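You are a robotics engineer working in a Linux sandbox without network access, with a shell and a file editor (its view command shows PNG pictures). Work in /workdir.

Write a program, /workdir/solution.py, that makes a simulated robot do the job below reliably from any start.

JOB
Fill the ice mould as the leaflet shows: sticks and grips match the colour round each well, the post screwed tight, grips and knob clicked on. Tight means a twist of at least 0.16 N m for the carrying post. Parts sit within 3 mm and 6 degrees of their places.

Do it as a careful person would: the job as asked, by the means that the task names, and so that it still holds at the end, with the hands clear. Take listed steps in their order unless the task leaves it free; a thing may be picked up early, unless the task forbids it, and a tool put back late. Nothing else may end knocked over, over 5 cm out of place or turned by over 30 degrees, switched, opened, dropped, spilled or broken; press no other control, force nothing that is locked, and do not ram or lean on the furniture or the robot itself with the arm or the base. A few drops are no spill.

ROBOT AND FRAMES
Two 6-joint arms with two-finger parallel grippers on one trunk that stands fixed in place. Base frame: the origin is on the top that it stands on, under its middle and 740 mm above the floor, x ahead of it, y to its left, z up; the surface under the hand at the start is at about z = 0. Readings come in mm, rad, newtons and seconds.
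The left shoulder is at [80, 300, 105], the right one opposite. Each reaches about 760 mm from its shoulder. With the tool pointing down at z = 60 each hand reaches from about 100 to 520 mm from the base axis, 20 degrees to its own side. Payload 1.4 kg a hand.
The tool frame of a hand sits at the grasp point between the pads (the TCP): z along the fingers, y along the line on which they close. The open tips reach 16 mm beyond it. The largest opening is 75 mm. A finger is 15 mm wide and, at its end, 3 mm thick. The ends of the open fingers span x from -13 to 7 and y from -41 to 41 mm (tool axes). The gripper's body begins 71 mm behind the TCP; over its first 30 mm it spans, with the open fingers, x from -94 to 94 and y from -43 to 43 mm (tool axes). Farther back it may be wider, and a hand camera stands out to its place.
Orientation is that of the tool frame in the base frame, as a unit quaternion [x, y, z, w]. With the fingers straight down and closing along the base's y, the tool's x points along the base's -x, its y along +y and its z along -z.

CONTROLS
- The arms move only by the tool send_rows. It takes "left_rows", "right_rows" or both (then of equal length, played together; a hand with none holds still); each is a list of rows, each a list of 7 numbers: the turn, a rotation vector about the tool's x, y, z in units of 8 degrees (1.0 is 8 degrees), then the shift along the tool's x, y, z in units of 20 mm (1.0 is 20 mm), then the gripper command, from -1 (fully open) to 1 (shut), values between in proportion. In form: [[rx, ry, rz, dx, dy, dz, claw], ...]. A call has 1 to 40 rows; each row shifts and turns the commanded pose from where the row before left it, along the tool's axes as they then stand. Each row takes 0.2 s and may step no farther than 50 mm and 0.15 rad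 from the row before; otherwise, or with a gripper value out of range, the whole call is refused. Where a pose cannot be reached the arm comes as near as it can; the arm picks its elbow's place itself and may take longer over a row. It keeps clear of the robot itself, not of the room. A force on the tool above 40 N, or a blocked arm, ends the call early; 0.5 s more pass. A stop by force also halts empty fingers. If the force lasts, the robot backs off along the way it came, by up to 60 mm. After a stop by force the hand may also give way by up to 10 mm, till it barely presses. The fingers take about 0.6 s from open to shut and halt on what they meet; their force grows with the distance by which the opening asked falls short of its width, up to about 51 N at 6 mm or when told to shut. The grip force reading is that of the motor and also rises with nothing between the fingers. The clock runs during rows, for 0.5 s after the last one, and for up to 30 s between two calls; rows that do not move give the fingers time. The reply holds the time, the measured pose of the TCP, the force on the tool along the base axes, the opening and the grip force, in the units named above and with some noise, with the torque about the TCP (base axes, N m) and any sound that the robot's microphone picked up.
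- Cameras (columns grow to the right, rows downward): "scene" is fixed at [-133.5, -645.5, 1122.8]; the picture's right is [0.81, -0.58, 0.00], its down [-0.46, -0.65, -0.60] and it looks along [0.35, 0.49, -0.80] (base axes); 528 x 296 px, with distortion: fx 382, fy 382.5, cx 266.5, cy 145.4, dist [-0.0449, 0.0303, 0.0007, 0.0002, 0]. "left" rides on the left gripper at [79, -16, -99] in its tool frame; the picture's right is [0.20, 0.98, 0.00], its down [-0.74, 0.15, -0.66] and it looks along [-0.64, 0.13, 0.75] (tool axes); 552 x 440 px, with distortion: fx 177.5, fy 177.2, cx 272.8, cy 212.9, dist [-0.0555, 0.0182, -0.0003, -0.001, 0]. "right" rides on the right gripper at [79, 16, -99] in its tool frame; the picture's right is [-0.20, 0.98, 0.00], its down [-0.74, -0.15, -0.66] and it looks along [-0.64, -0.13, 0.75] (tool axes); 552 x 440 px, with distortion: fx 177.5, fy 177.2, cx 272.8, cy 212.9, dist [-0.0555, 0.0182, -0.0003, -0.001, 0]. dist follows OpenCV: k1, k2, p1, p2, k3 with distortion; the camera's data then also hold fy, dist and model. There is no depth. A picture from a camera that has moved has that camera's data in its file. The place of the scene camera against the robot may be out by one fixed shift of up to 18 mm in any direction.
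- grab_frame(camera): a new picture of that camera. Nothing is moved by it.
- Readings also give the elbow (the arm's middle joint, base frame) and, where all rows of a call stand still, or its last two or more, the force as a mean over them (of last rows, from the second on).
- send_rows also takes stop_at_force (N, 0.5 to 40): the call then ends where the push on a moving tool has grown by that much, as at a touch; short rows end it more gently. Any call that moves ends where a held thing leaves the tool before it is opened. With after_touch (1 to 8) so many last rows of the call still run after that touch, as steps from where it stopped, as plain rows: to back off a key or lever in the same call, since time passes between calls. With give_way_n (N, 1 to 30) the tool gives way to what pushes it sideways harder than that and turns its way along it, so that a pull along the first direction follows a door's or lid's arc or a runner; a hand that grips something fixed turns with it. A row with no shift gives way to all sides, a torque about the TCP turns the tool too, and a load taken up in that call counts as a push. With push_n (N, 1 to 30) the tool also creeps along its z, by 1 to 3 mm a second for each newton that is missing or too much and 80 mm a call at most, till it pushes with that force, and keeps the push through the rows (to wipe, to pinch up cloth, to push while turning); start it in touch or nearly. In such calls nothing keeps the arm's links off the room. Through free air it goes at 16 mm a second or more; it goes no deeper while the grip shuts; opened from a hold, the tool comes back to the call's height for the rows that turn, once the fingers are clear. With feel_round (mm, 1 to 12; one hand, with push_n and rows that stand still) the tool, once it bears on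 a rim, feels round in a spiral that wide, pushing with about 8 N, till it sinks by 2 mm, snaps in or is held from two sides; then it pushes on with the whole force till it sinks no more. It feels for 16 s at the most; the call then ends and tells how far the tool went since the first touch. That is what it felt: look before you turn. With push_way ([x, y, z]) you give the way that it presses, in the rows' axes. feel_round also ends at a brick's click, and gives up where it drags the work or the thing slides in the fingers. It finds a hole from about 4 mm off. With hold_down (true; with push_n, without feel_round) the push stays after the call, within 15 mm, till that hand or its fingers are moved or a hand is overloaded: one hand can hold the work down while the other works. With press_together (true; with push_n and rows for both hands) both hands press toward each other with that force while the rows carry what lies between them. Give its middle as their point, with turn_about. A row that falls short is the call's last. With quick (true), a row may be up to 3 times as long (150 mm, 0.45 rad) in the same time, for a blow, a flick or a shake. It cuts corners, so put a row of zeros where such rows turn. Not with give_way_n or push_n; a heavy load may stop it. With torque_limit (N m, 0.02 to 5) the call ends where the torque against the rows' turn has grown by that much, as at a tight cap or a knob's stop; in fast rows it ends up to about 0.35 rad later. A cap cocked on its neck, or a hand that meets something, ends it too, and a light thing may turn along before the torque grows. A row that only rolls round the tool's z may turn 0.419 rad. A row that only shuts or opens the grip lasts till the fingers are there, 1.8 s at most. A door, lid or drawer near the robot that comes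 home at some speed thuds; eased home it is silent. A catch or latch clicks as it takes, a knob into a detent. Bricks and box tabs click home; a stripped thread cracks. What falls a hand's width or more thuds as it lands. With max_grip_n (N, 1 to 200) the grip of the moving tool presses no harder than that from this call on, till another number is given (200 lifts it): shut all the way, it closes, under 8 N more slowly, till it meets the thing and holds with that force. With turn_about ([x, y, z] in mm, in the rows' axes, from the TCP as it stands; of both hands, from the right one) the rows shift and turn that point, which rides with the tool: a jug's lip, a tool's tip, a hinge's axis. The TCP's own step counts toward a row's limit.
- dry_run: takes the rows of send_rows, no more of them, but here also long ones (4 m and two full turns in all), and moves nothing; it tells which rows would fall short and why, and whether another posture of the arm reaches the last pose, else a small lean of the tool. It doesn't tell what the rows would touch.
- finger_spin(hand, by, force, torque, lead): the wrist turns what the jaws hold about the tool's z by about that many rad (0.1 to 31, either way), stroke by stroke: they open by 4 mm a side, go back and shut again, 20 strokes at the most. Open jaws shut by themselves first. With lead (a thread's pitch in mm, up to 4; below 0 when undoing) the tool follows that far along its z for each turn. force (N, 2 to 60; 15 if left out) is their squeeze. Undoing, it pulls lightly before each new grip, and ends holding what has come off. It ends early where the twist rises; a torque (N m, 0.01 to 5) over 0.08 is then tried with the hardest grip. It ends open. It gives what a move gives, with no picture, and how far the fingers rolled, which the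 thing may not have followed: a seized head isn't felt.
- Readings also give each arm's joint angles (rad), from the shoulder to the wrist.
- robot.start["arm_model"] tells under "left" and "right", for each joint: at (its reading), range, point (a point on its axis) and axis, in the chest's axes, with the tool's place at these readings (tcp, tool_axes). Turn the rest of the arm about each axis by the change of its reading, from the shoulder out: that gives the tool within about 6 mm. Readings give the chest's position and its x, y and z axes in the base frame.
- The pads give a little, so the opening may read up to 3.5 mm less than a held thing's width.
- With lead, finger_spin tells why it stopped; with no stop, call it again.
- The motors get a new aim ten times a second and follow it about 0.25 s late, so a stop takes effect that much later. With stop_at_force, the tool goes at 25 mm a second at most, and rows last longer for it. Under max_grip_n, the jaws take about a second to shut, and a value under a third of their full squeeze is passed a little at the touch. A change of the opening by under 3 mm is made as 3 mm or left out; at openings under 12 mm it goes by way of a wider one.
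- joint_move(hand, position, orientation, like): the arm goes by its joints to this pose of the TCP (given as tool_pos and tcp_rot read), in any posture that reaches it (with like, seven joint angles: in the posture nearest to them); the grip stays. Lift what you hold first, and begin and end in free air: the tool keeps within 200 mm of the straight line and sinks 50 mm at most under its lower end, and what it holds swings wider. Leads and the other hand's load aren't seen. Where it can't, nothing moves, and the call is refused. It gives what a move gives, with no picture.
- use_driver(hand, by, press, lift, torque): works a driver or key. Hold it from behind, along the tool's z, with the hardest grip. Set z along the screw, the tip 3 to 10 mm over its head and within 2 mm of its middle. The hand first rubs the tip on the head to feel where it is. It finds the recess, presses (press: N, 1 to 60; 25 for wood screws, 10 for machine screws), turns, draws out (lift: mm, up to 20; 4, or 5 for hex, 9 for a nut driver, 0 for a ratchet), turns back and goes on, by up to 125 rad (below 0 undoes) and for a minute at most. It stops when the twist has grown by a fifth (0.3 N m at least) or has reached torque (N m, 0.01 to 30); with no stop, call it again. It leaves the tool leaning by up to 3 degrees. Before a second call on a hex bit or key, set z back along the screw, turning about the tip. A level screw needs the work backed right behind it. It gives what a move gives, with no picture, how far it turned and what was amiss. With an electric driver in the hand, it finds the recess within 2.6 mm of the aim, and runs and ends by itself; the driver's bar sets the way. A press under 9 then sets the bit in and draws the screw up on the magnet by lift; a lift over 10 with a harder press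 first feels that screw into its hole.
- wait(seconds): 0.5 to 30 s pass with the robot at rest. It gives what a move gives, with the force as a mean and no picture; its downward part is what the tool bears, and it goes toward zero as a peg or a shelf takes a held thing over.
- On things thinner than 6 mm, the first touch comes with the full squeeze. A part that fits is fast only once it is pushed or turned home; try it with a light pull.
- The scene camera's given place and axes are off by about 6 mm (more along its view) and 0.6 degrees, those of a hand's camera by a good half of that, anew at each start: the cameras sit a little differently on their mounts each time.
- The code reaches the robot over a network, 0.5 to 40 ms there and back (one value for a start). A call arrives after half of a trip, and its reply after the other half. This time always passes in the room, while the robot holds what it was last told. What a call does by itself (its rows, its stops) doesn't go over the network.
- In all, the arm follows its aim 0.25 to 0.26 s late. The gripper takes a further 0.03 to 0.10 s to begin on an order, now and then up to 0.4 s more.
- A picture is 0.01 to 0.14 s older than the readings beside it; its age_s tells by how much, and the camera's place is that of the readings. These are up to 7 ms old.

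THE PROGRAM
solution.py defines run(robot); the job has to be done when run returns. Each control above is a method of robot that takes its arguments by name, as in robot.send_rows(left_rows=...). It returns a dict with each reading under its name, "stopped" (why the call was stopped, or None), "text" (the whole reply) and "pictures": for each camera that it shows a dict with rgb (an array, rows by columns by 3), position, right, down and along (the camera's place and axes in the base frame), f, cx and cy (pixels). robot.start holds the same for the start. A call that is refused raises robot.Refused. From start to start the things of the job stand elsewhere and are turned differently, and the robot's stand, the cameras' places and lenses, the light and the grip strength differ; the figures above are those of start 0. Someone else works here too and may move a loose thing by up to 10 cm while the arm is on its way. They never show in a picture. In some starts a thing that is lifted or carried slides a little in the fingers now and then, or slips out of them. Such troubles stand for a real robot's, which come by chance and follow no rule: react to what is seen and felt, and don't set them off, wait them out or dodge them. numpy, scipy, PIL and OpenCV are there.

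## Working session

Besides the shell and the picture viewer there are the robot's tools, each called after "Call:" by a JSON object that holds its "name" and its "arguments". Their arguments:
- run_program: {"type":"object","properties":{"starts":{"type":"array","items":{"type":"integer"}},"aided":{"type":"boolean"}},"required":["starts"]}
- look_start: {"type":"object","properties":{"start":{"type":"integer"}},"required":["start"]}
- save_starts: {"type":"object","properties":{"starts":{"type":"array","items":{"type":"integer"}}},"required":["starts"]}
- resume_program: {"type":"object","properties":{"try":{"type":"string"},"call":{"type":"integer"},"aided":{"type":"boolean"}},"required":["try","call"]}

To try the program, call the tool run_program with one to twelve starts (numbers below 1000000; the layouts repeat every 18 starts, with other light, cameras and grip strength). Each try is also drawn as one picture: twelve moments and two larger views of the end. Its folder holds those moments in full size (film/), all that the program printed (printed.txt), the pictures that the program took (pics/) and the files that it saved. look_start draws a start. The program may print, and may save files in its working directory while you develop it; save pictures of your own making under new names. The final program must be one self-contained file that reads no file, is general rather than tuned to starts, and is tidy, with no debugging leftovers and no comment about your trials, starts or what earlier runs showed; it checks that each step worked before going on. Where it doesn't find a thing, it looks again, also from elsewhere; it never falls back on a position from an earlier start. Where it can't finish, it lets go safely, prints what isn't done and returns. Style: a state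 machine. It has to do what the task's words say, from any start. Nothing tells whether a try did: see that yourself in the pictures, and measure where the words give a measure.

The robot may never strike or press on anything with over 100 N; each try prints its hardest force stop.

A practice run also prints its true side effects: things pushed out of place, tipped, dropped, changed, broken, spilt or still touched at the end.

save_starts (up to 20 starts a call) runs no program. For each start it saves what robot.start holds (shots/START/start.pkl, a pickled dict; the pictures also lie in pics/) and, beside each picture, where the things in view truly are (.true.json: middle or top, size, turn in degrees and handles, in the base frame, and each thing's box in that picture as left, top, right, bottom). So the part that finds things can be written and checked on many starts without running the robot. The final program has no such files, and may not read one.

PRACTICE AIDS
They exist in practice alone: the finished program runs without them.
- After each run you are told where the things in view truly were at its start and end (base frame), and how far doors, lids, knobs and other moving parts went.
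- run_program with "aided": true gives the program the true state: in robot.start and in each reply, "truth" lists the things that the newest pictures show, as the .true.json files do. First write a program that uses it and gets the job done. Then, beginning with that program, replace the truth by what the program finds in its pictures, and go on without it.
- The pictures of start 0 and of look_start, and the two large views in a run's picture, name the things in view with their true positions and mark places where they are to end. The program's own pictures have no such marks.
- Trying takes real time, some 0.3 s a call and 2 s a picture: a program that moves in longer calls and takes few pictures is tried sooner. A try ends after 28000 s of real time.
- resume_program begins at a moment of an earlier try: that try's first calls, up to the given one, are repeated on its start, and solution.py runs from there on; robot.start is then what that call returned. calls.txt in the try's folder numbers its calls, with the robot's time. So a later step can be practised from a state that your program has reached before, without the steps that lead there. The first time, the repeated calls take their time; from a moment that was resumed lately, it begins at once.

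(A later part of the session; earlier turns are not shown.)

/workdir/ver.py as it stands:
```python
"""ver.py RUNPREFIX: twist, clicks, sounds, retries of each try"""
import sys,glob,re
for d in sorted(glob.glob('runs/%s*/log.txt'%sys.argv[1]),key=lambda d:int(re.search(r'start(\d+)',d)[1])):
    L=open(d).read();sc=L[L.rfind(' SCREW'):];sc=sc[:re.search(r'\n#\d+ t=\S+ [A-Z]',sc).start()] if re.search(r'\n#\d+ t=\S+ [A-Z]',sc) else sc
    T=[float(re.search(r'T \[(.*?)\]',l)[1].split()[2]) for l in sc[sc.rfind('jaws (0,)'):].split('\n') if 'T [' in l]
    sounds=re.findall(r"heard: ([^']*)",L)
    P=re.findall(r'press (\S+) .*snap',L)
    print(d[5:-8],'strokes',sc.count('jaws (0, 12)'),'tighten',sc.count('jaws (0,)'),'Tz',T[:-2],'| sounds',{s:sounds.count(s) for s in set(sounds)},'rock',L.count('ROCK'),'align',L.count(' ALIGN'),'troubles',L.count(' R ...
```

Call:
{"name": "run_program", "arguments": {"starts": [54,55,56,57,58,59,60,61,62,63,64,65], "aided": true}}

```text
start 54: the program ran to its end; ended at 855 s after 659 calls; force stops 0; side effects: none; picture: runs/038_start54/film.png
truly, at the start (base frame, mm): freezer block middle [353.0, -12.0, 22.0], turned -84.0 degrees; mould tube middle [262.0, 335.0, 29.0], turned -90.0 degrees; cucumber stick middle [397.0, 185.0, 34.0], turned -90.0 degrees; mould tube middle [262.0, 260.0, 29.0], turned -90.0 degrees; carrot stick middle [397.0, 335.0, 34.0], turned -90.0 degrees; mould tube middle [262.0, 185.0, 29.0], turned -90.0 degrees; beetroot stick middle [457.0, 260.0, 34.0], turned -90.0 degrees; mould tube middle [322.0, 335.0, 29.0], turned -90.0 degrees; cucumber stick middle [457.0, 335.0, 34.0], turned -90.0 degrees; mould tube middle [322.0, 260.0, 29.0], turned -90.0 degrees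; carrot stick middle [457.0, 185.0, 34.0], turned -90.0 degrees; mould tube middle [322.0, 185.0, 29.0], turned -90.0 degrees; beetroot stick middle [397.0, 260.0, 34.0], turned -90.0 degrees; carrying post middle [444.0, -209.0, 61.0], turned -90.0 degrees; carrying knob middle [443.0, -304.0, 20.0], turned -90.0 degrees; green grip middle [323.0, -258.0, 29.0], turned -90.0 degrees
truly, at the end (base frame, mm): freezer block middle [353.0, -12.0, 22.0], turned -84.0 degrees; mould tube middle [411.0, -38.0, 35.0], turned -152.0 degrees; cucumber stick middle [361.0, -76.0, 44.0], turned -129.0 degrees; mould tube middle [360.0, -76.0, 35.0], turned -138.0 degrees; mould tube middle [405.0, 26.0, 35.0], turned -177.0 degrees; beetroot stick middle [301.0, -50.0, 44.0], turned -137.0 degrees; mould tube middle [301.0, -50.0, 35.0], turned -75.0 degrees; cucumber stick middle [345.0, 53.0, 44.0], turned -141.0 degrees; mould tube middle [346.0, 52.0, 35.0], turned -167.0 degrees; carrot stick middle [294.0, 15.0, 44.0], turned -124.0 degrees; mould tube middle [294.0, 15.0, 35.0], turned -85.0 degrees; beetroot stick middle [405.0, 26.0, 44.0], turned -129.0 degrees; carrying post middle [353.0, -12.0, 85.0], turned -51.0 degrees; carrying knob middle [353.0, -12.0, 144.0], turned -44.0 degrees; green grip middle [360.0, -76.0, 76.0], turned -60.0 degrees; orange grip middle [411.0, -38.0, 76.0], turned -9.0 degrees
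The mould is filled.
real 1499 s, cpu 48 s, 659 calls, sim 855 s

start 55: the program ran to its end; ended at 815 s after 823 calls; force stops 0; side effects: none; picture: runs/038_start55/film.png
truly, at the start (base frame, mm): freezer block middle [288.0, -51.0, 22.0], turned -96.0 degrees; mould tube middle [162.0, 285.0, 29.0], turned -90.0 degrees; cucumber stick middle [297.0, 135.0, 34.0], turned -90.0 degrees; mould tube middle [162.0, 210.0, 29.0], turned -90.0 degrees; carrot stick middle [297.0, 285.0, 34.0], turned -90.0 degrees; mould tube middle [162.0, 135.0, 29.0], turned -90.0 degrees; beetroot stick middle [357.0, 210.0, 34.0], turned -90.0 degrees; mould tube middle [222.0, 285.0, 29.0], turned -90.0 degrees; cucumber stick middle [357.0, 285.0, 34.0], turned -90.0 degrees; mould tube middle [222.0, 210.0, 29.0], turned -90.0 degrees; carrot stick middle [357.0, 135.0, 34.0], turned -90.0 degrees; mould tube middle [222.0, 135.0, 29.0], turned -90.0 degrees; beetroot stick middle [297.0, 210.0, 34.0], turned -90.0 degrees; carrying post middle [351.0, -287.0, 61.0], turned -93.0 degrees; carrying knob middle [346.0, -382.0, 20.0], turned -93.0 degrees; green grip middle [228.0, -331.0, 29.0], turned -93.0 degrees
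truly, at the end (base frame, mm): freezer block middle [230.0, -47.0, 22.0], turned -95.0 degrees; mould tube middle [282.0, -84.0, 35.0], turned -172.0 degrees; cucumber stick middle [225.0, -112.0, 44.0], turned -127.0 degrees; mould tube middle [224.0, -111.0, 35.0], turned -156.0 degrees; carrot stick middle [282.0, -84.0, 44.0], turned -143.0 degrees; mould tube middle [235.0, 17.0, 35.0], turned -142.0 degrees; beetroot stick middle [171.0, -75.0, 44.0], turned -152.0 degrees; mould tube middle [288.0, -21.0, 35.0], turned -98.0 degrees; cucumber stick middle [235.0, 16.0, 44.0], turned -141.0 degrees; mould tube middle [172.0, -74.0, 35.0], turned -75.0 degrees; carrot stick middle [177.0, -10.0, 44.0], turned -142.0 degrees; mould tube middle [178.0, -11.0, 35.0], turned -86.0 degrees; beetroot stick middle [289.0, -20.0, 44.0], turned -131.0 degrees; carrying post middle [230.0, -47.0, 85.0], turned -42.0 degrees; carrying knob middle [230.0, -47.0, 144.0], turned -25.0 degrees; green grip middle [224.0, -111.0, 76.0], turned -18.0 degrees
The mould is filled.
real 1545 s, cpu 53 s, 823 calls, sim 815 s

start 56: the program ran to its end; ended at 853 s after 718 calls; force stops 0; side effects: none; picture: runs/038_start56/film.png
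truly, at the start (base frame, mm): freezer block middle [255.0, -143.0, 22.0], turned -86.0 degrees; mould tube middle [162.0, 185.0, 29.0], turned -90.0 degrees; cucumber stick middle [297.0, 35.0, 34.0], turned -90.0 degrees; mould tube middle [162.0, 110.0, 29.0], turned -90.0 degrees; carrot stick middle [297.0, 185.0, 34.0], turned -90.0 degrees; mould tube middle [162.0, 35.0, 29.0], turned -90.0 degrees; beetroot stick middle [357.0, 110.0, 34.0], turned -90.0 degrees; mould tube middle [222.0, 185.0, 29.0], turned -90.0 degrees; cucumber stick middle [357.0, 185.0, 34.0], turned -90.0 degrees; mould tube middle [222.0, 110.0, 29.0], turned -90.0 degrees; carrot stick middle [357.0, 35.0, 34.0], turned -90.0 degrees; mould tube middle [222.0, 35.0, 29.0], turned -90.0 degrees; beetroot stick middle [297.0, 110.0, 34.0], turned -90.0 degrees; carrying post middle [345.0, -384.0, 61.0], turned -92.0 degrees; carrying knob middle [342.0, -479.0, 20.0], turned -92.0 degrees; green grip middle [224.0, -430.0, 29.0], turned -92.0 degrees
truly, at the end (base frame, mm): freezer block middle [255.0, -143.0, 22.0], turned -86.0 degrees; mould tube middle [202.0, -179.0, 35.0], turned -124.0 degrees; cucumber stick middle [249.0, -79.0, 44.0], turned -105.0 degrees; mould tube middle [198.0, -116.0, 35.0], turned -61.0 degrees; carrot stick middle [313.0, -172.0, 44.0], turned -175.0 degrees; mould tube middle [260.0, -207.0, 35.0], turned -86.0 degrees; beetroot stick middle [308.0, -107.0, 44.0], turned -134.0 degrees; mould tube middle [308.0, -108.0, 35.0], turned 163.0 degrees; cucumber stick middle [261.0, -209.0, 44.0], turned -118.0 degrees; mould tube middle [250.0, -79.0, 35.0], turned -127.0 degrees; carrot stick middle [198.0, -116.0, 44.0], turned -94.0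 degrees; mould tube middle [313.0, -171.0, 35.0], turned 169.0 degrees; beetroot stick middle [202.0, -180.0, 44.0], turned -110.0 degrees; carrying post middle [255.0, -143.0, 85.0], turned -28.0 degrees; green grip middle [260.0, -207.0, 76.0], turned -15.0 degrees; orange grip middle [198.0, -116.0, 76.0], turned 26.0 degrees
The mould is filled.
real 1543 s, cpu 51 s, 718 calls, sim 853 s

start 57: the program ran to its end; ended at 838 s after 660 calls; force stops 0; side effects: none; picture: runs/038_start57/film.png
truly, at the start (base frame, mm): freezer block middle [374.0, 10.0, 22.0], turned -96.0 degrees; mould tube middle [262.0, 335.0, 29.0], turned -90.0 degrees; cucumber stick middle [397.0, 185.0, 34.0], turned -90.0 degrees; mould tube middle [262.0, 260.0, 29.0], turned -90.0 degrees; carrot stick middle [397.0, 335.0, 34.0], turned -90.0 degrees; beetroot stick middle [457.0, 260.0, 34.0], turned -90.0 degrees; mould tube middle [322.0, 335.0, 29.0], turned -90.0 degrees; cucumber stick middle [457.0, 335.0, 34.0], turned -90.0 degrees; mould tube middle [322.0, 260.0, 29.0], turned -90.0 degrees; carrot stick middle [457.0, 185.0, 34.0], turned -90.0 degrees; mould tube middle [322.0, 185.0, 29.0], turned -90.0 degrees; beetroot stick middle [397.0, 260.0, 34.0], turned -90.0 degrees; carrying post middle [438.0, -240.0, 61.0], turned -96.0 degrees; carrying knob middle [429.0, -335.0, 20.0], turned -96.0 degrees; green grip middle [314.0, -278.0, 29.0], turned -96.0 degrees; orange grip middle [247.0, -347.0, 29.0], turned -96.0 degrees
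truly, at the end (base frame, mm): freezer block middle [374.0, 10.0, 22.0], turned -96.0 degrees; mould tube middle [426.0, -28.0, 35.0], turned -120.0 degrees; cucumber stick middle [367.0, -53.0, 44.0], turned -140.0 degrees; mould tube middle [367.0, -54.0, 35.0], turned -162.0 degrees; mould tube middle [432.0, 36.0, 35.0], turned -57.0 degrees; beetroot stick middle [316.0, -16.0, 44.0], turned -130.0 degrees; mould tube middle [380.0, 73.0, 35.0], turned 177.0 degrees; cucumber stick middle [381.0, 74.0, 44.0], turned -128.0 degrees; mould tube middle [316.0, -16.0, 35.0], turned -67.0 degrees; carrot stick middle [321.0, 46.0, 44.0], turned -121.0 degrees; mould tube middle [322.0, 47.0, 35.0], turned -120.0 degrees; beetroot stick middle [432.0, 35.0, 44.0], turned -139.0 degrees; carrying post middle [374.0, 10.0, 85.0], turned -57.0 degrees; carrying knob middle [374.0, 10.0, 144.0], turned -45.0 degrees; green grip middle [367.0, -54.0, 76.0], turned -61.0 degrees; orange grip middle [426.0, -28.0, 76.0], turned -24.0 degrees
The mould is filled.
real 1521 s, cpu 49 s, 660 calls, sim 838 s

start 58: the program ran to its end; ended at 881 s after 663 calls; force stops 0; side effects: none; picture: runs/038_start58/film.png
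truly, at the start (base frame, mm): freezer block middle [371.0, -97.0, 22.0], turned -92.0 degrees; mould tube middle [266.0, 254.0, 29.0], turned -95.0 degrees; cucumber stick middle [389.0, 94.0, 34.0], turned -95.0 degrees; mould tube middle [261.0, 179.0, 29.0], turned -95.0 degrees; carrot stick middle [401.0, 243.0, 34.0], turned -95.0 degrees; mould tube middle [255.0, 104.0, 29.0], turned -95.0 degrees; beetroot stick middle [455.0, 164.0, 34.0], turned -95.0 degrees; mould tube middle [326.0, 249.0, 29.0], turned -95.0 degrees; cucumber stick middle [461.0, 239.0, 34.0], turned -95.0 degrees; mould tube middle [320.0, 174.0, 29.0], turned -95.0 degrees; carrot stick middle [449.0, 89.0, 34.0], turned -95.0 degrees; mould tube middle [314.0, 100.0, 29.0], turned -95.0 degrees; beetroot stick middle [395.0, 169.0, 34.0], turned -95.0 degrees; carrying post middle [439.0, -337.0, 61.0], turned -92.0 degrees; carrying knob middle [435.0, -432.0, 20.0], turned -92.0 degrees; green grip middle [317.0, -382.0, 29.0], turned -92.0 degrees
truly, at the end (base frame, mm): freezer block middle [306.0, -90.0, 22.0], turned -93.0 degrees; mould tube middle [359.0, -125.0, 35.0], turned -150.0 degrees; cucumber stick middle [303.0, -154.0, 44.0], turned -140.0 degrees; mould tube middle [302.0, -154.0, 35.0], turned -143.0 degrees; carrot stick middle [360.0, -126.0, 44.0], turned -140.0 degrees; mould tube middle [248.0, -119.0, 35.0], turned -38.0 degrees; beetroot stick middle [248.0, -119.0, 44.0], turned -138.0 degrees; mould tube middle [362.0, -61.0, 35.0], turned 156.0 degrees; cucumber stick middle [311.0, -27.0, 44.0], turned -137.0 degrees; mould tube middle [309.0, -26.0, 35.0], turned -146.0 degrees; carrot stick middle [252.0, -55.0, 44.0], turned -127.0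 degrees; mould tube middle [252.0, -55.0, 35.0], turned -90.0 degrees; beetroot stick middle [363.0, -61.0, 44.0], turned -129.0 degrees; carrying post middle [306.0, -90.0, 85.0], turned -50.0 degrees; carrying knob middle [306.0, -90.0, 144.0], turned -30.0 degrees; green grip middle [302.0, -154.0, 76.0], turned -40.0 degrees
The mould is filled.
real 1554 s, cpu 53 s, 663 calls, sim 881 s

start 59: the program ran to its end; ended at 961 s after 764 calls; force stops 0; side effects: none; picture: runs/038_start59/film.png
truly, at the start (base frame, mm): freezer block middle [373.0, -7.0, 22.0], turned -98.0 degrees; mould tube middle [259.0, 368.0, 29.0], turned -94.0 degrees; cucumber stick middle [383.0, 208.0, 34.0], turned -94.0 degrees; mould tube middle [254.0, 293.0, 29.0], turned -94.0 degrees; carrot stick middle [394.0, 358.0, 34.0], turned -94.0 degrees; mould tube middle [248.0, 219.0, 29.0], turned -94.0 degrees; beetroot stick middle [448.0, 279.0, 34.0], turned -94.0 degrees; mould tube middle [319.0, 364.0, 29.0], turned -94.0 degrees; cucumber stick middle [454.0, 353.0, 34.0], turned -94.0 degrees; mould tube middle [314.0, 289.0, 29.0], turned -94.0 degrees; carrot stick middle [443.0, 204.0, 34.0], turned -94.0 degrees; mould tube middle [308.0, 214.0, 29.0], turned -94.0 degrees; beetroot stick middle [388.0, 283.0, 34.0], turned -94.0 degrees; carrying post middle [423.0, -226.0, 61.0], turned -91.0 degrees; carrying knob middle [420.0, -321.0, 20.0], turned -91.0 degrees; green grip middle [301.0, -273.0, 29.0], turned -91.0 degrees
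truly, at the end (base frame, mm): freezer block middle [373.0, -7.0, 22.0], turned -98.0 degrees; mould tube middle [432.0, 16.0, 35.0], turned 137.0 degrees; cucumber stick middle [363.0, -71.0, 44.0], turned -92.0 degrees; mould tube middle [363.0, -70.0, 35.0], turned -92.0 degrees; mould tube middle [423.0, -47.0, 35.0], turned -58.0 degrees; beetroot stick middle [315.0, -31.0, 44.0], turned -140.0 degrees; mould tube middle [323.0, 32.0, 35.0], turned -153.0 degrees; cucumber stick middle [383.0, 55.0, 44.0], turned -131.0 degrees; mould tube middle [313.0, -31.0, 35.0], turned -79.0 degrees; carrot stick middle [325.0, 34.0, 44.0], turned -130.0 degrees; mould tube middle [382.0, 56.0, 35.0], turned -168.0 degrees; beetroot stick middle [432.0, 16.0, 44.0], turned -148.0 degrees; carrying post middle [373.0, -7.0, 85.0], turned -51.0 degrees; carrying knob middle [373.0, -7.0, 144.0], turned -46.0 degrees; green grip middle [363.0, -70.0, 76.0], turned -61.0 degrees; orange grip middle [423.0, -47.0, 76.0], turned -29.0 degrees
PICK: the tube stands a little aside
The mould is filled.
real 1720 s, cpu 55 s, 764 calls, sim 961 s

start 60: the program ran to its end; ended at 898 s after 698 calls; force stops 0; side effects: none; picture: runs/038_start60/film.png
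truly, at the start (base frame, mm): freezer block middle [352.0, 12.0, 22.0], turned -87.0 degrees; mould tube middle [262.0, 335.0, 29.0], turned -90.0 degrees; cucumber stick middle [397.0, 185.0, 34.0], turned -90.0 degrees; mould tube middle [262.0, 260.0, 29.0], turned -90.0 degrees; carrot stick middle [397.0, 335.0, 34.0], turned -90.0 degrees; mould tube middle [262.0, 185.0, 29.0], turned -90.0 degrees; beetroot stick middle [457.0, 260.0, 34.0], turned -90.0 degrees; mould tube middle [322.0, 335.0, 29.0], turned -90.0 degrees; cucumber stick middle [457.0, 335.0, 34.0], turned -90.0 degrees; mould tube middle [322.0, 260.0, 29.0], turned -90.0 degrees; carrot stick middle [457.0, 185.0, 34.0], turned -90.0 degrees; mould tube middle [322.0, 185.0, 29.0], turned -90.0 degrees; beetroot stick middle [397.0, 260.0, 34.0], turned -90.0 degrees; carrying post middle [419.0, -197.0, 61.0], turned -83.0 degrees; carrying knob middle [431.0, -291.0, 20.0], turned -83.0 degrees; green grip middle [306.0, -262.0, 29.0], turned -83.0 degrees
truly, at the end (base frame, mm): freezer block middle [352.0, 12.0, 22.0], turned -87.0 degrees; mould tube middle [355.0, -52.0, 35.0], turned -155.0 degrees; cucumber stick middle [356.0, -51.0, 44.0], turned -123.0 degrees; mould tube middle [410.0, -18.0, 35.0], turned -37.0 degrees; mould tube middle [406.0, 46.0, 35.0], turned -45.0 degrees; beetroot stick middle [298.0, -23.0, 44.0], turned -67.0 degrees; mould tube middle [298.0, -23.0, 35.0], turned 140.0 degrees; cucumber stick middle [349.0, 76.0, 44.0], turned 160.0 degrees; mould tube middle [349.0, 76.0, 35.0], turned -28.0 degrees; carrot stick middle [294.0, 41.0, 44.0], turned -39.0 degrees; mould tube middle [295.0, 42.0, 35.0], turned -113.0 degrees; beetroot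 stick middle [407.0, 47.0, 44.0], turned -128.0 degrees; carrying post middle [352.0, 12.0, 85.0], turned -47.0 degrees; carrying knob middle [352.0, 12.0, 144.0], turned -37.0 degrees; green grip middle [355.0, -52.0, 76.0], turned -52.0 degrees; orange grip middle [410.0, -18.0, 76.0], turned -18.0 degrees
PICK: the tube stands a little aside
The mould is filled.
real 1707 s, cpu 52 s, 698 calls, sim 898 s

start 61: the program ran to its end; ended at 818 s after 622 calls; force stops 0; side effects: none; picture: runs/038_start61/film.png
truly, at the start (base frame, mm): freezer block middle [356.0, -84.0, 22.0], turned -86.0 degrees; mould tube middle [264.0, 246.0, 29.0], turned -93.0 degrees; cucumber stick middle [391.0, 90.0, 34.0], turned -93.0 degrees; carrot stick middle [398.0, 239.0, 34.0], turned -93.0 degrees; mould tube middle [256.0, 96.0, 29.0], turned -93.0 degrees; beetroot stick middle [455.0, 162.0, 34.0], turned -93.0 degrees; mould tube middle [323.0, 243.0, 29.0], turned -93.0 degrees; cucumber stick middle [458.0, 237.0, 34.0], turned -93.0 degrees; mould tube middle [320.0, 168.0, 29.0], turned -93.0 degrees; carrot stick middle [451.0, 87.0, 34.0], turned -93.0 degrees; mould tube middle [316.0, 93.0, 29.0], turned -93.0 degrees; beetroot stick middle [395.0, 165.0, 34.0], turned -93.0 degrees; carrying post middle [443.0, -292.0, 61.0], turned -93.0 degrees; carrying knob middle [438.0, -387.0, 20.0], turned -93.0 degrees; green grip middle [320.0, -336.0, 29.0], turned -93.0 degrees; orange grip middle [256.0, -407.0, 29.0], turned -93.0 degrees
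truly, at the end (base frame, mm): freezer block middle [356.0, -84.0, 22.0], turned -86.0 degrees; mould tube middle [360.0, -147.0, 35.0], turned -96.0 degrees; cucumber stick middle [362.0, -148.0, 44.0], turned -72.0 degrees; mould tube middle [408.0, -47.0, 35.0], turned -171.0 degrees; carrot stick middle [414.0, -112.0, 44.0], turned -178.0 degrees; mould tube middle [413.0, -111.0, 35.0], turned 165.0 degrees; beetroot stick middle [303.0, -120.0, 44.0], turned -132.0 degrees; mould tube middle [303.0, -120.0, 35.0], turned -79.0 degrees; cucumber stick middle [350.0, -19.0, 44.0], turned -44.0 degrees; mould tube middle [350.0, -20.0, 35.0], turned -140.0 degrees; carrot stick middle [299.0, -57.0, 44.0], turned -145.0 degrees; mould tube middle [297.0, -56.0, 35.0], turned -96.0 degrees; beetroot stick middle [409.0, -48.0, 44.0], turned -122.0 degrees; carrying post middle [356.0, -84.0, 85.0], turned -39.0 degrees; carrying knob middle [356.0, -84.0, 144.0], turned -43.0 degrees; green grip middle [360.0, -147.0, 76.0], turned -58.0 degrees
PICK: the right arm was held up: stopped in row 5 (right hand): the held thing left the tool; the commanded pose is now the measured one
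ALIGN: the orange stick has slid in the fingers
The mould is filled.
real 1443 s, cpu 46 s, 622 calls, sim 818 s

start 62: the program ran to its end; ended at 827 s after 651 calls; force stops 0; side effects: none; picture: runs/038_start62/film.png
truly, at the start (base frame, mm): freezer block middle [393.0, -128.0, 22.0], turned -89.0 degrees; mould tube middle [262.0, 185.0, 29.0], turned -90.0 degrees; cucumber stick middle [397.0, 35.0, 34.0], turned -90.0 degrees; mould tube middle [262.0, 110.0, 29.0], turned -90.0 degrees; carrot stick middle [397.0, 185.0, 34.0], turned -90.0 degrees; mould tube middle [262.0, 35.0, 29.0], turned -90.0 degrees; beetroot stick middle [457.0, 110.0, 34.0], turned -90.0 degrees; mould tube middle [322.0, 185.0, 29.0], turned -90.0 degrees; cucumber stick middle [457.0, 185.0, 34.0], turned -90.0 degrees; mould tube middle [322.0, 110.0, 29.0], turned -90.0 degrees; carrot stick middle [457.0, 35.0, 34.0], turned -90.0 degrees; mould tube middle [322.0, 35.0, 29.0], turned -90.0 degrees; beetroot stick middle [397.0, 110.0, 34.0], turned -90.0 degrees; carrying post middle [442.0, -358.0, 61.0], turned -86.0 degrees; carrying knob middle [448.0, -453.0, 20.0], turned -86.0 degrees; green grip middle [325.0, -416.0, 29.0], turned -86.0 degrees
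truly, at the end (base frame, mm): freezer block middle [393.0, -128.0, 22.0], turned -89.0 degrees; mould tube middle [447.0, -94.0, 35.0], turned -159.0 degrees; cucumber stick middle [392.0, -65.0, 44.0], turned -104.0 degrees; mould tube middle [338.0, -161.0, 35.0], turned -54.0 degrees; carrot stick middle [337.0, -98.0, 44.0], turned -127.0 degrees; mould tube middle [449.0, -158.0, 35.0], turned -154.0 degrees; beetroot stick middle [338.0, -161.0, 44.0], turned -125.0 degrees; mould tube middle [392.0, -64.0, 35.0], turned -174.0 degrees; cucumber stick middle [393.0, -193.0, 44.0], turned -127.0 degrees; mould tube middle [337.0, -97.0, 35.0], turned -93.0 degrees; carrot stick middle [449.0, -158.0, 44.0], turned -77.0 degrees; mould tube middle [394.0, -192.0, 35.0], turned -68.0 degrees; beetroot stick middle [447.0, -95.0, 44.0], turned -104.0 degrees; carrying post middle [393.0, -128.0, 85.0], turned -38.0 degrees; carrying knob middle [393.0, -128.0, 144.0], turned -37.0 degrees; green grip middle [394.0, -192.0, 76.0], turned -44.0 degrees
The mould is filled.
real 1562 s, cpu 48 s, 651 calls, sim 827 s

start 63: the program ran to its end; ended at 881 s after 678 calls; force stops 0; side effects: none; picture: runs/038_start63/film.png
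truly, at the start (base frame, mm): freezer block middle [305.0, -55.0, 22.0], turned -90.0 degrees; mould tube middle [209.0, 288.0, 29.0], turned -94.0 degrees; cucumber stick middle [334.0, 130.0, 34.0], turned -94.0 degrees; mould tube middle [204.0, 213.0, 29.0], turned -94.0 degrees; carrot stick middle [344.0, 279.0, 34.0], turned -94.0 degrees; beetroot stick middle [399.0, 201.0, 34.0], turned -94.0 degrees; mould tube middle [269.0, 284.0, 29.0], turned -94.0 degrees; cucumber stick middle [404.0, 276.0, 34.0], turned -94.0 degrees; mould tube middle [264.0, 209.0, 29.0], turned -94.0 degrees; carrot stick middle [394.0, 126.0, 34.0], turned -94.0 degrees; beetroot stick middle [339.0, 205.0, 34.0], turned -94.0 degrees; carrying post middle [402.0, -268.0, 61.0], turned -88.0 degrees; carrying knob middle [404.0, -363.0, 20.0], turned -88.0 degrees; green grip middle [283.0, -321.0, 29.0], turned -88.0 degrees; orange grip middle [225.0, -398.0, 29.0], turned -88.0 degrees; purple grip middle [221.0, -248.0, 29.0], turned -88.0 degrees
truly, at the end (base frame, mm): freezer block middle [209.0, -61.0, 22.0], turned -91.0 degrees; mould tube middle [208.0, -125.0, 35.0], turned 174.0 degrees; cucumber stick middle [208.0, -125.0, 44.0], turned -131.0 degrees; mould tube middle [263.0, -94.0, 35.0], turned -140.0 degrees; carrot stick middle [264.0, -94.0, 44.0], turned -146.0 degrees; mould tube middle [265.0, -30.0, 35.0], turned 163.0 degrees; beetroot stick middle [265.0, -30.0, 44.0], turned -141.0 degrees; mould tube middle [153.0, -91.0, 35.0], turned 143.0 degrees; cucumber stick middle [210.0, 2.0, 44.0], turned -148.0 degrees; mould tube middle [155.0, -28.0, 35.0], turned -127.0 degrees; carrot stick middle [155.0, -28.0, 44.0], turned -137.0 degrees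; mould tube middle [210.0, 3.0, 35.0], turned -149.0 degrees; beetroot stick middle [153.0, -92.0, 44.0], turned -141.0 degrees; carrying post middle [209.0, -61.0, 85.0], turned -45.0 degrees; carrying knob middle [209.0, -61.0, 144.0], turned -20.0 degrees; green grip middle [208.0, -125.0, 76.0], turned -34.0 degrees
The mould is filled.
real 1642 s, cpu 51 s, 678 calls, sim 881 s

start 64: the program ran to its end; ended at 770 s after 582 calls; force stops 0; side effects: none; picture: runs/038_start64/film.png
truly, at the start (base frame, mm): freezer block middle [301.0, 11.0, 22.0], turned -97.0 degrees; mould tube middle [212.0, 335.0, 29.0], turned -90.0 degrees; cucumber stick middle [347.0, 185.0, 34.0], turned -90.0 degrees; mould tube middle [212.0, 260.0, 29.0], turned -90.0 degrees; carrot stick middle [347.0, 335.0, 34.0], turned -90.0 degrees; mould tube middle [212.0, 185.0, 29.0], turned -90.0 degrees; beetroot stick middle [407.0, 260.0, 34.0], turned -90.0 degrees; mould tube middle [272.0, 335.0, 29.0], turned -90.0 degrees; cucumber stick middle [407.0, 335.0, 34.0], turned -90.0 degrees; mould tube middle [272.0, 260.0, 29.0], turned -90.0 degrees; carrot stick middle [407.0, 185.0, 34.0], turned -90.0 degrees; mould tube middle [272.0, 185.0, 29.0], turned -90.0 degrees; beetroot stick middle [347.0, 260.0, 34.0], turned -90.0 degrees; carrying post middle [389.0, -223.0, 61.0], turned -83.0 degrees; carrying knob middle [400.0, -318.0, 20.0], turned -83.0 degrees; green grip middle [276.0, -287.0, 29.0], turned -83.0 degrees
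truly, at the end (base frame, mm): freezer block middle [274.0, -41.0, 22.0], turned -97.0 degrees; mould tube middle [325.0, -80.0, 35.0], turned -150.0 degrees; cucumber stick middle [268.0, -105.0, 44.0], turned -141.0 degrees; mould tube middle [266.0, -105.0, 35.0], turned 180.0 degrees; carrot stick middle [327.0, -81.0, 44.0], turned -157.0 degrees; mould tube middle [333.0, -16.0, 35.0], turned 160.0 degrees; beetroot stick middle [216.0, -65.0, 44.0], turned -146.0 degrees; mould tube middle [215.0, -66.0, 35.0], turned -97.0 degrees; cucumber stick middle [281.0, 23.0, 44.0], turned -148.0 degrees; mould tube middle [282.0, 23.0, 35.0], turned -171.0 degrees; carrot stick middle [223.0, -4.0, 44.0], turned -132.0 degrees; mould tube middle [223.0, -3.0, 35.0], turned -102.0 degrees; beetroot stick middle [333.0, -17.0, 44.0], turned -138.0 degrees; carrying post middle [274.0, -41.0, 85.0], turned -35.0 degrees; carrying knob middle [274.0, -41.0, 144.0], turned -28.0 degrees; green grip middle [266.0, -105.0, 76.0], turned -28.0 degrees
The mould is filled.
real 1365 s, cpu 40 s, 582 calls, sim 770 s

start 65: the program ran to its end; ended at 893 s after 695 calls; force stops 0; side effects: none; picture: runs/038_start65/film.png
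truly, at the start (base frame, mm): freezer block middle [313.0, -59.0, 22.0], turned -84.0 degrees; mould tube middle [212.0, 285.0, 29.0], turned -90.0 degrees; cucumber stick middle [347.0, 135.0, 34.0], turned -90.0 degrees; mould tube middle [212.0, 210.0, 29.0], turned -90.0 degrees; carrot stick middle [347.0, 285.0, 34.0], turned -90.0 degrees; mould tube middle [212.0, 135.0, 29.0], turned -90.0 degrees; beetroot stick middle [407.0, 210.0, 34.0], turned -90.0 degrees; mould tube middle [272.0, 285.0, 29.0], turned -90.0 degrees; cucumber stick middle [407.0, 285.0, 34.0], turned -90.0 degrees; mould tube middle [272.0, 210.0, 29.0], turned -90.0 degrees; carrot stick middle [407.0, 135.0, 34.0], turned -90.0 degrees; mould tube middle [272.0, 135.0, 29.0], turned -90.0 degrees; beetroot stick middle [347.0, 210.0, 34.0], turned -90.0 degrees; carrying post middle [391.0, -266.0, 61.0], turned -89.0 degrees; carrying knob middle [393.0, -361.0, 20.0], turned -89.0 degrees; green grip middle [272.0, -318.0, 29.0], turned -89.0 degrees
truly, at the end (base frame, mm): freezer block middle [313.0, -59.0, 22.0], turned -84.0 degrees; mould tube middle [320.0, -123.0, 35.0], turned 176.0 degrees; cucumber stick middle [320.0, -123.0, 44.0], turned -113.0 degrees; mould tube middle [371.0, -85.0, 35.0], turned -95.0 degrees; carrot stick middle [373.0, -86.0, 44.0], turned -136.0 degrees; mould tube middle [364.0, -22.0, 35.0], turned -163.0 degrees; beetroot stick middle [363.0, -22.0, 44.0], turned -122.0 degrees; mould tube middle [261.0, -97.0, 35.0], turned -94.0 degrees; cucumber stick middle [306.0, 4.0, 44.0], turned -137.0 degrees; mould tube middle [254.0, -34.0, 35.0], turned -93.0 degrees; carrot stick middle [254.0, -34.0, 44.0], turned -131.0 degrees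; mould tube middle [306.0, 4.0, 35.0], turned -121.0 degrees; beetroot stick middle [262.0, -97.0, 44.0], turned -135.0 degrees; carrying post middle [313.0, -59.0, 85.0], turned -58.0 degrees; carrying knob middle [313.0, -59.0, 144.0], turned -34.0 degrees; green grip middle [320.0, -123.0, 76.0], turned -35.0 degrees
The mould is filled.
real 1675 s, cpu 52 s, 695 calls, sim 893 s
```

```bash
cd /workdir && export OMP_NUM_THREADS=1 && cp -r src src_038 && python q_end.py 038 | sed 's/np.float64//g'; python ver.py 038; grep -c 'fit\[centre\]' runs/038*/log.txt | tr '\n' ' '; echo; grep -h -A12 ' CENTRE' runs/038_start5[4-6]/log.txt | grep -E "fit\[centre\]|jaws \(0|ALIGN" | cut -c1-150 | head -50
```

```text
72
stick first sd [0.9  0.73] [1.02 1.49 1.76 2.15 2.57] over 2.7: 0
tube first sd [0.48 0.43] [0.67 0.75 0.97 1.1  1.56] over 2.7: 0
stick end sd [0.89 0.75] [0.95 1.44 1.77 2.31 3.23] over 2.7: 1
tube end sd [0.42 0.44] [0.46 0.73 0.95 1.18 1.2 ] over 2.7: 0
first stick-tube [(0.0, 18), (1.0, 26), (1.4, 19), (2.0, 4), (2.2, 4), (2.8, 1)]
end stick-tube [(0.0, 21), (1.0, 25), (1.4, 16), (2.0, 3), (2.2, 6), (2.8, 1)]
tilts Counter({0.0: 72}) Counter({0.0: 72})
corr [(0.7), (0.72)] change sd [0.7  0.56]
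well centred first 44 end [0.73 1.03 1.34 1.8  2.39]
038_start54 strokes 12 tighten 1 Tz [0.19, 0.32] | sounds {'snap': 7} rock 4 align 24 troubles 0 checks 24
038_start55 strokes 8 tighten 1 Tz [0.13, 0.41] | sounds {'snap': 7} rock 6 align 22 troubles 0 checks 21
038_start56 strokes 8 tighten 1 Tz [0.12, 0.39] | sounds {'snap': 7} rock 4 align 22 troubles 0 checks 22
038_start57 strokes 11 tighten 1 Tz [0.13, 0.4, 0.11] | sounds {'snap': 7} rock 4 align 23 troubles 0 checks 23
038_start58 strokes 7 tighten 1 Tz [0.12, 0.33, 0.36] | sounds {'snap': 7} rock 3 align 24 troubles 0 checks 24
038_start59 strokes 13 tighten 1 Tz [0.26, 0.41] | sounds {'snap': 7} rock 11 align 26 troubles 1 checks 28
038_start60 strokes 12 tighten 1 Tz [0.11, 0.38] | sounds {'snap': 7} rock 6 align 25 troubles 1 checks 25
038_start61 strokes 8 tighten 1 Tz [0.11, 0.28, 0.39] | sounds {'snap': 7} rock 3 align 21 troubles 2 checks 20
038_start62 strokes 9 tighten 1 Tz [0.09, 0.35, 0.07] | sounds {'snap': 7} rock 5 align 24 troubles 0 checks 25
038_start63 strokes 10 tighten 1 Tz [0.17, 0.34] | sounds {'snap': 7} rock 4 align 23 troubles 0 checks 23
038_start64 strokes 8 tighten 1 Tz [0.08, 0.33, 0.35] | sounds {'snap': 7} rock 3 align 20 troubles 0 checks 20
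038_start65 strokes 9 tighten 1 Tz [0.14, 0.3, 0.39, 0.1] | sounds {'snap': 7} rock 2 align 26 troubles 0 checks 26
runs/038_start54/log.txt:10 runs/038_start55/log.txt:7 runs/038_start56/log.txt:8 runs/038_start57/log.txt:9 runs/038_start58/log.txt:10 runs/038_start59/log.txt:14 runs/038_start60/log.txt:11 runs/038_start61/log.txt:6 runs/038_start62/log.txt:11 runs/038_start63/log.txt:9 runs/038_start64/log.txt:6 runs/038_start65/log.txt:12 
      fit[centre] orange stick shown 1.00 agreed 0.92 moved [-1.2   1.73  0.  ]
      #344 jaws (0,) gap 19.9 moved [-0.15 -0.33  0.35] F [ 5.8 -5.2  0.3] T [ 0.05  0.03 -0.1 ]
#345 t=509 ALIGN 
      fit[centre] orange stick shown 0.58 agreed 0.84 moved [0.53 0.13 0.  ]
      #360 jaws (0,) gap 19.9 moved [ 0.27 -0.09  0.02] F [ 0.  -1.5  4.7] T [0.16 0.13 0.07]
#364 t=530 ALIGN 
      fit[centre] green stick shown 1.00 agreed 0.73 moved [-1.77  1.47 -0.  ]
      #378 jaws (0,) gap 19.9 moved [0.37 0.16 0.01] F [ 5.6 -7.2  0.6] T [ 0.07 -0.01  0.14]
#379 t=545 ALIGN 
      fit[centre] green stick shown 1.00 agreed 0.77 moved [ 0.64 -0.24 -0.  ]
      #394 jaws (0,) gap 19.9 moved [ 0.11  0.05 -0.12] F [-1.9  0.   3.4] T [-0.04  0.11 -0.14]
#398 t=566 ALIGN 
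      fit[centre] purple stick shown 1.00 agreed 0.89 moved [-0.11 -0.31  0.  ]
      #413 jaws (0,) gap 19.9 moved [ 0.12 -0.73 -0.48] F [-2.   0.2  3.5] T [0.05 0.15 0.07]
#417 t=588 ALIGN 
      fit[centre] purple stick shown 1.00 agreed 0.86 moved [-0.64  0.53  0.  ]
      #432 jaws (0,) gap 19.7 moved [ 0.26  0.18 -0.72] F [ 2.5 -0.8  5.1] T [-0.08  0.19  0.1 ]
#436 t=610 ALIGN 
      fit[centre] green stick shown 1.00 agreed 0.77 moved [ 0.27 -1.63 -0.  ]
      #450 jaws (0,) gap 19.9 moved [ 0.23 -0.23 -0.54] F [2.5 1.2 7.1] T [ 0.05  0.22 -0.09]
#451 t=624 ALIGN 
      fit[centre] green stick shown 1.00 agreed 0.78 moved [-0.82  0.64 -0.  ]
      #470 jaws (0,) gap 19.9 moved [ 0.18  0.04 -0.19] F [-0.9 -0.3  5.1] T [0.13 0.12 0.14]
#474 t=646 ALIGN 
      fit[centre] orange stick shown 1.00 agreed 0.90 moved [-1.18  1.02  0.  ]
      fit[centre] orange stick shown 1.00 agreed 0.89 moved [-1.24  1.21  0.  ]
      #498 jaws (0,) gap 16.3 moved [-0.06  0.37 -0.62] F [-1.  -0.2  5.8] T [-0.05  0.21 -0.03]
#502 t=678 ALIGN 
      fit[centre] orange stick shown 0.61 agreed 0.84 moved [-1.84  3.09 -0.  ]
      #418 jaws (0,) gap 20.0 moved [ 0.11 -0.61  0.1 ] F [ 3.9 -7.7  1.8] T [0.16 0.03 0.06]
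#419 t=475 ALIGN 
      fit[centre] orange stick shown 0.83 agreed 0.94 moved [-0.99  0.17  0.  ]
      #438 jaws (0,) gap 20.0 moved [ 0.26  0.   -0.63] F [2.  0.4 5.9] T [ 0.03  0.09 -0.03]
#442 t=501 ALIGN 
      fit[centre] green stick shown 1.00 agreed 0.75 moved [ 1.04 -0.69 -0.  ]
      #459 jaws (0,) gap 20.0 moved [-0.01  0.08 -0.08] F [-0.2 -0.7  3.8] T [-0.02  0.13 -0.02]
#463 t=524 ALIGN 
      fit[centre] purple stick shown 1.00 agreed 0.82 moved [ 0.43 -0.4   0.  ]
      #480 jaws (0,) gap 20.0 moved [0.09 0.1  0.09] F [-2.6 -1.1  5.3] T [0.09 0.04 0.1 ]
#484 t=547 ALIGN 
      fit[centre] purple stick shown 1.00 agreed 0.83 moved [-0.88 -0.06  0.  ]
      #501 jaws (0,) gap 20.0 moved [ 0.52 -0.01 -0.08] F [-0.5 -0.4  4.3] T [ 0.13  0.11 -0.11]
#505 t=571 ALIGN 
      fit[centre] green stick shown 1.00 agreed 0.84 moved [ 0.52 -0.5  -0.  ]
      #524 jaws (0,) gap 20.0 moved [ 0.3  -0.01 -0.08] F [-1.7 -2.3  4.7] T [0.12 0.09 0.08]
#528 t=594 ALIGN 
      fit[centre] orange stick shown 1.00 agreed 0.95 moved [0.24 0.78 0.  ]
      #598 jaws (0,) gap 16.1 moved [ 0.16 -0.29 -0.2 ] F [1.4 1.7 4.8] T [-0.09  0.06  0.  ]
#602 t=623 ALIGN 
      fit[centre] green stick shown 1.00 agreed 0.81 moved [ 0.4  -1.06 -0.  ]
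```

```bash
cd /workdir && export OMP_NUM_THREADS=1 && grep -E "fit\[centre\]|TRUE .* stick| PICK .*stick" runs/038_start59/log.txt | cut -c1-150; grep -B6 -A28 "PICK: the right arm" runs/038_start61/log.txt | cut -c1-170
```

```text
#339 t=492 PICK left orange stick at [419.18 351.23   3.73] -> Site(kind='stick', well=5) merit 15 lean 26
      TRUE carrot stick [-1.16  0.18 -1.53] z 14.0 tilt 0
      fit[centre] orange stick shown 0.60 agreed 0.81 moved [-1.05  0.8   0.  ]
#362 t=520 PICK left green stick at [403.64 199.54   4.19] -> Site(kind='stick', well=4) merit 16 lean 26
      TRUE cucumber stick [-2.1  -0.86 -1.18] z 14.0 tilt 0
      fit[centre] green stick shown 1.00 agreed 0.82 moved [-1.33 -0.26 -0.  ]
#383 t=544 PICK left purple stick at [412.11 275.17   3.83] -> Site(kind='stick', well=0) merit 17 lean 26
      TRUE beetroot stick [ 0.08  3.08 -0.62] z 14.0 tilt 0
      fit[centre] purple stick shown 1.00 agreed 0.92 moved [-0.7   3.22 -0.  ]
      TRUE beetroot stick [ 0.05  3.11 -0.62] z 14.0 tilt 0
      fit[centre] purple stick shown 1.00 agreed 0.89 moved [-0.57  3.08 -0.  ]
      TRUE beetroot stick [ 0.08  3.1  -0.7 ] z 14.0 tilt 0
      fit[centre] purple stick shown 1.00 agreed 0.90 moved [-0.68  3.19 -0.  ]
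      TRUE beetroot stick [ 1.04  0.06 -0.84] z 14.0 tilt 0
      fit[centre] purple stick shown 1.00 agreed 0.90 moved [0.3  0.55 0.  ]
#437 t=601 PICK left purple stick at [471.95 269.37   3.37] -> Site(kind='stick', well=3) merit 18 lean 18
      TRUE beetroot stick [-2.72  2.9  -1.27] z 14.0 tilt 0
      fit[centre] purple stick shown 1.00 agreed 0.91 moved [-2.24  2.51 -0.  ]
      TRUE beetroot stick [ 2.17 -0.26 -1.13] z 14.0 tilt 0
      fit[centre] purple stick shown 1.00 agreed 0.91 moved [ 1.81 -0.18  0.  ]
      TRUE beetroot stick [ 2.16 -1.25 -1.19] z 14.0 tilt 0
      fit[centre] purple stick shown 1.00 agreed 0.86 moved [ 2.64 -0.88  0.  ]
      TRUE beetroot stick [ 1.18 -0.22 -1.19] z 14.0 tilt 0
      fit[centre] purple stick shown 1.00 agreed 0.92 moved [1.6  0.08 0.  ]
#509 t=676 PICK left green stick at [477.78 344.29   5.23] -> Site(kind='stick', well=1) merit 18 lean 18
      TRUE cucumber stick [-1.8   0.94 -0.62] z 14.0 tilt 0
      fit[centre] green stick shown 1.00 agreed 0.77 moved [-1.86  0.73 -0.  ]
      TRUE cucumber stick [ 1.16 -0.14 -0.84] z 14.0 tilt 0
      fit[centre] green stick shown 1.00 agreed 0.80 moved [ 0.75 -0.67 -0.  ]
#549 t=716 PICK left orange stick at [465.87 193.69   3.42] -> Site(kind='stick', well=2) merit 19 lean 14
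      TRUE carrot stick [-1.64  2.89 -0.89] z 14.0 tilt 0
      fit[centre] orange stick shown 1.00 agreed 0.92 moved [-2.2   2.54  0.  ]
      TRUE carrot stick [ 1.26  0.75 -1.09] z 14.0 tilt 0
      fit[centre] orange stick shown 1.00 agreed 0.96 moved [0.82 0.76 0.  ]
      knob [ 438.16 -387.22    4.32]
#64 t=95 PICK right post at [ 441.15 -290.6     4.67] -> Site(kind='post', well=None) merit 19 lean 22
      fit[pick] post shown 1.00 agreed 0.82 moved [-1.3   0.21  1.27]
      fit[pick] post shown 1.00 agreed 0.70 moved [ 0.5  -0.31  1.63]
      #70 jaws (0,) gap 26.9 moved [-0.03 -0.18 -0.11] F [ 0.1 -2.8  3.8] T [0.01 0.15 0.03]
   #71 send_rows: stopped in row 5 (right hand): the held thing left the tool; the commanded pose is now the measured one ['stopped in row 5 (right hand): the held thing 
PICK: the right arm was held up: stopped in row 5 (right hand): the held thing left the tool; the commanded pose is now the measured one
#71 t=106 RECOVER 
      #72 follow* err [0.85 0.41 0.32] rot 2 F [-8.5  0.1 -6.4] T [ 0.01 -0.13 -0.01] gap 0.0
      #73 jaws (40,) gap 40.0 moved [-0.22 -0.32 -0.18] F [-9.9  0.4 -6.2] T [-0.02 -0.13  0.02]
#73 t=108 SURVEY 
      orange stick [392.22 240.99   4.77]
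      orange stick [445.43  88.57   4.6 ]
      purple stick [451.04 163.37   3.01]
      purple stick [390.   166.01   3.88]
      green stick [385.81  90.93   4.52]
      green stick [453.25 238.83   4.92]
      tube [317.61 244.81   3.92]
      tube [314.05 169.6    4.38]
      tube [257.38 247.04   4.05]
      tube [310.98  94.11   3.4 ]
      tube [253.52 171.53   5.16]
      tube [250.13  96.86   5.24]
      orange grip [ 321.48 -259.64    4.73]
      orange grip [ 254.29 -409.4     3.9 ]
      purple grip [ 314.91 -411.57    4.06]
      purple grip [ 261.88 -256.05    3.83]
      green grip [ 258.18 -332.15    4.01]
      green grip [ 318.57 -335.39    4.14]
      knob [ 438.16 -387.22    4.32]
      post [ 439.94 -290.66    4.35]
#79 t=115 PICK right post at [ 439.94 -290.66    4.35] -> Site(kind='post', well=None) merit 18 lean 14
      fit[pick] post shown 1.00 agreed 0.81 moved [-0.29 -0.07  0.93]
      fit[pick] post shown 1.00 agreed 0.73 moved [-0.27 -0.15  1.27]
      fit[pick] post shown 1.00 agreed 0.70 moved [-1.1   0.08  0.63]
```

```bash
cd /workdir && export OMP_NUM_THREADS=1 && sed -n '/^#383 /,/^#437 /p' runs/038_start59/log.txt | sed -n '16,50p' | cut -c1-170; echo; awk '/PICK right orange grip/{c++} c>=1' runs/038_start59/log.txt | grep -E "PICK|ROCK|ALIGN|sight|follow\*|load moved" | awk '/well=2/{f=1;print;next} /PICK/{f=0} f' | cut -c1-170
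```

```text
      #400 sight dblock [ 0.19  0.32 -0.36] tilt [ 1. -0.] offset [-1.08  0.6  29.37] true-seen [-1.77  4.03  1.05] tilt 1
      ROCK stick
      #401 follow* err [-0.33  0.7  -1.98] rot 8 F [-8.8  7.3 -4.8] T [-0.16 -0.08 -0.08] gap 20.1
      #402 sight dblock [-0.01 -0.57 -0.15] tilt [ 2. -3.] offset [-0.15  0.94 20.51] true-seen [-2.49  4.45  0.66] tilt 0
      #403 follow* err [ 0.95 -0.34  0.4 ] rot 4 F [ 1.2 -0.8  3.6] T [-0.02  0.2   0.03] gap 20.1
#403 t=570 RELEASE 
      #404 jaws (36,) gap 36.0 moved [-0.31  0.4  -1.82] F [ 1.3 -1.3  4.1] T [0.02 0.18 0.02]
      #405 follow* err [ 1.69  0.48 -3.1 ] rot 5 F [-10.    5.   -4.2] T [-0.11 -0.09  0.07] gap 36.0
#405 t=572 CHECK 
      #406 sight dblock [ 0.08 -0.08 -0.23] tilt [ 4. -4.] 
      fit[check] purple stick shown 1.00 agreed 0.92 moved [ 0.06  2.31 -1.06]
      TRUE beetroot stick [ 0.08  3.08 -0.62] z 14.0 tilt 0
#406 t=572 CENTRE 
      fit[centre] purple stick shown 1.00 agreed 0.92 moved [-0.7   3.22 -0.  ]
      #409 sight dblock [-0.79 -0.08 -0.1 ] tilt [3. 1.] 
      #411 follow* err [ 1.38  1.35 -5.99] rot 5 F [-8.1  4.3 -4.8] T [-0.08 -0.07  0.04] gap 36.0
#411 t=578 CHECK 
      #412 sight dblock [ 0.52  0.03 -0.29] tilt [ 2. -2.] 
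      fit[check] purple stick shown 1.00 agreed 0.88 moved [ 0.27  2.07 -1.04]
      TRUE beetroot stick [ 0.05  3.11 -0.62] z 14.0 tilt 0
#412 t=578 CENTRE 
      fit[centre] purple stick shown 1.00 agreed 0.89 moved [-0.57  3.08 -0.  ]
      #415 sight dblock [-0.41 -0.43 -0.2 ] tilt [ 3. -3.] 
      #416 follow err [-1.18 -1.57  4.93] rot 10 F [ 8.1 -4.9  2.1] T [ 0.    0.19 -0.11] gap 36.0
      #417 follow* err [ 1.61  0.03 -1.25] rot 6 F [-10.7   6.5  -5.5] T [-0.08 -0.06  0.11] gap 36.0
#417 t=583 CHECK 
      #418 sight dblock [ 0.32  0.36 -0.16] tilt [ 3. -3.] 
      fit[check] purple stick shown 1.00 agreed 0.90 moved [ 0.21  2.17 -1.16]
      TRUE beetroot stick [ 0.08  3.1  -0.7 ] z 14.0 tilt 0
#418 t=583 CENTRE 
      fit[centre] purple stick shown 1.00 agreed 0.90 moved [-0.68  3.19 -0.  ]
      #421 sight dblock [-0.4   0.11 -0.41] tilt [ 2. -3.] 
      #423 jaws (0,) gap 19.8 moved [-0.04 -0.66  0.12] F [ 9.3 -6.3  2.6] T [ 0.03  0.12 -0.02]
      #424 follow* err [ 0.68  0.72 -1.09] rot 4 F [-10.5   6.5  -6.4] T [-0.04 -0.06  0.08] gap 19.8
#424 t=589 ALIGN 

#668 t=843 PICK right orange grip at [ 316.23 -207.08    4.07] -> Site(kind='grip', well=2) merit 18 lean 18
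      #675 follow* err [-0.71  0.   -0.26] rot 5 F [-1.   0.  -5.1] T [ 0.03 -0.14  0.  ] gap 15.9
      load moved along 0.0 across -0.0 y -0.3 pivot -0.0
#678 t=856 ALIGN 
      #679 sight dblock [ 0.1  -0.12 -0.38] tilt [ 2. -1.] offset [-0.64 -0.61 62.58] true-seen [ -29.71 -303.69  -88.3 ] tilt 0
      #681 sight dblock [ 0.13  0.41 -0.24] tilt [-0. -2.] offset [-0.65  0.08 47.57] true-seen [ -28.88 -304.32  -73.41] tilt 0
      #682 follow* err [0.03 0.32 4.77] rot 13 F [5.4 7.2 3.2] T [-0.06  0.13 -0.1 ] gap 15.9
      #683 sight dblock [ 0.17 -0.01 -0.25] tilt [ 0. -2.] offset [ 0.5   0.72 28.82] true-seen [ -30.14 -305.32  -54.66] tilt 0
      ROCK grip
      #684 follow* err [ 0.98 -0.8  -0.81] rot 2 F [-7.3 -6.6 -4.3] T [ 0.17 -0.02  0.  ] gap 15.9
      #685 sight dblock [ 0.13 -0.39 -0.16] tilt [-1. -1.] offset [ 0.58 -0.72 23.19] true-seen [ -30.22 -304.09  -49.04] tilt 0
      #689 follow* err [-0.22  0.21 -0.22] rot 1 F [-7.5 -9.1 -5.9] T [ 0.05 -0.08  0.03] gap 32.1
      #690 sight dblock [-1.56  1.44 -0.36] tilt [ 3. -3.] 
```

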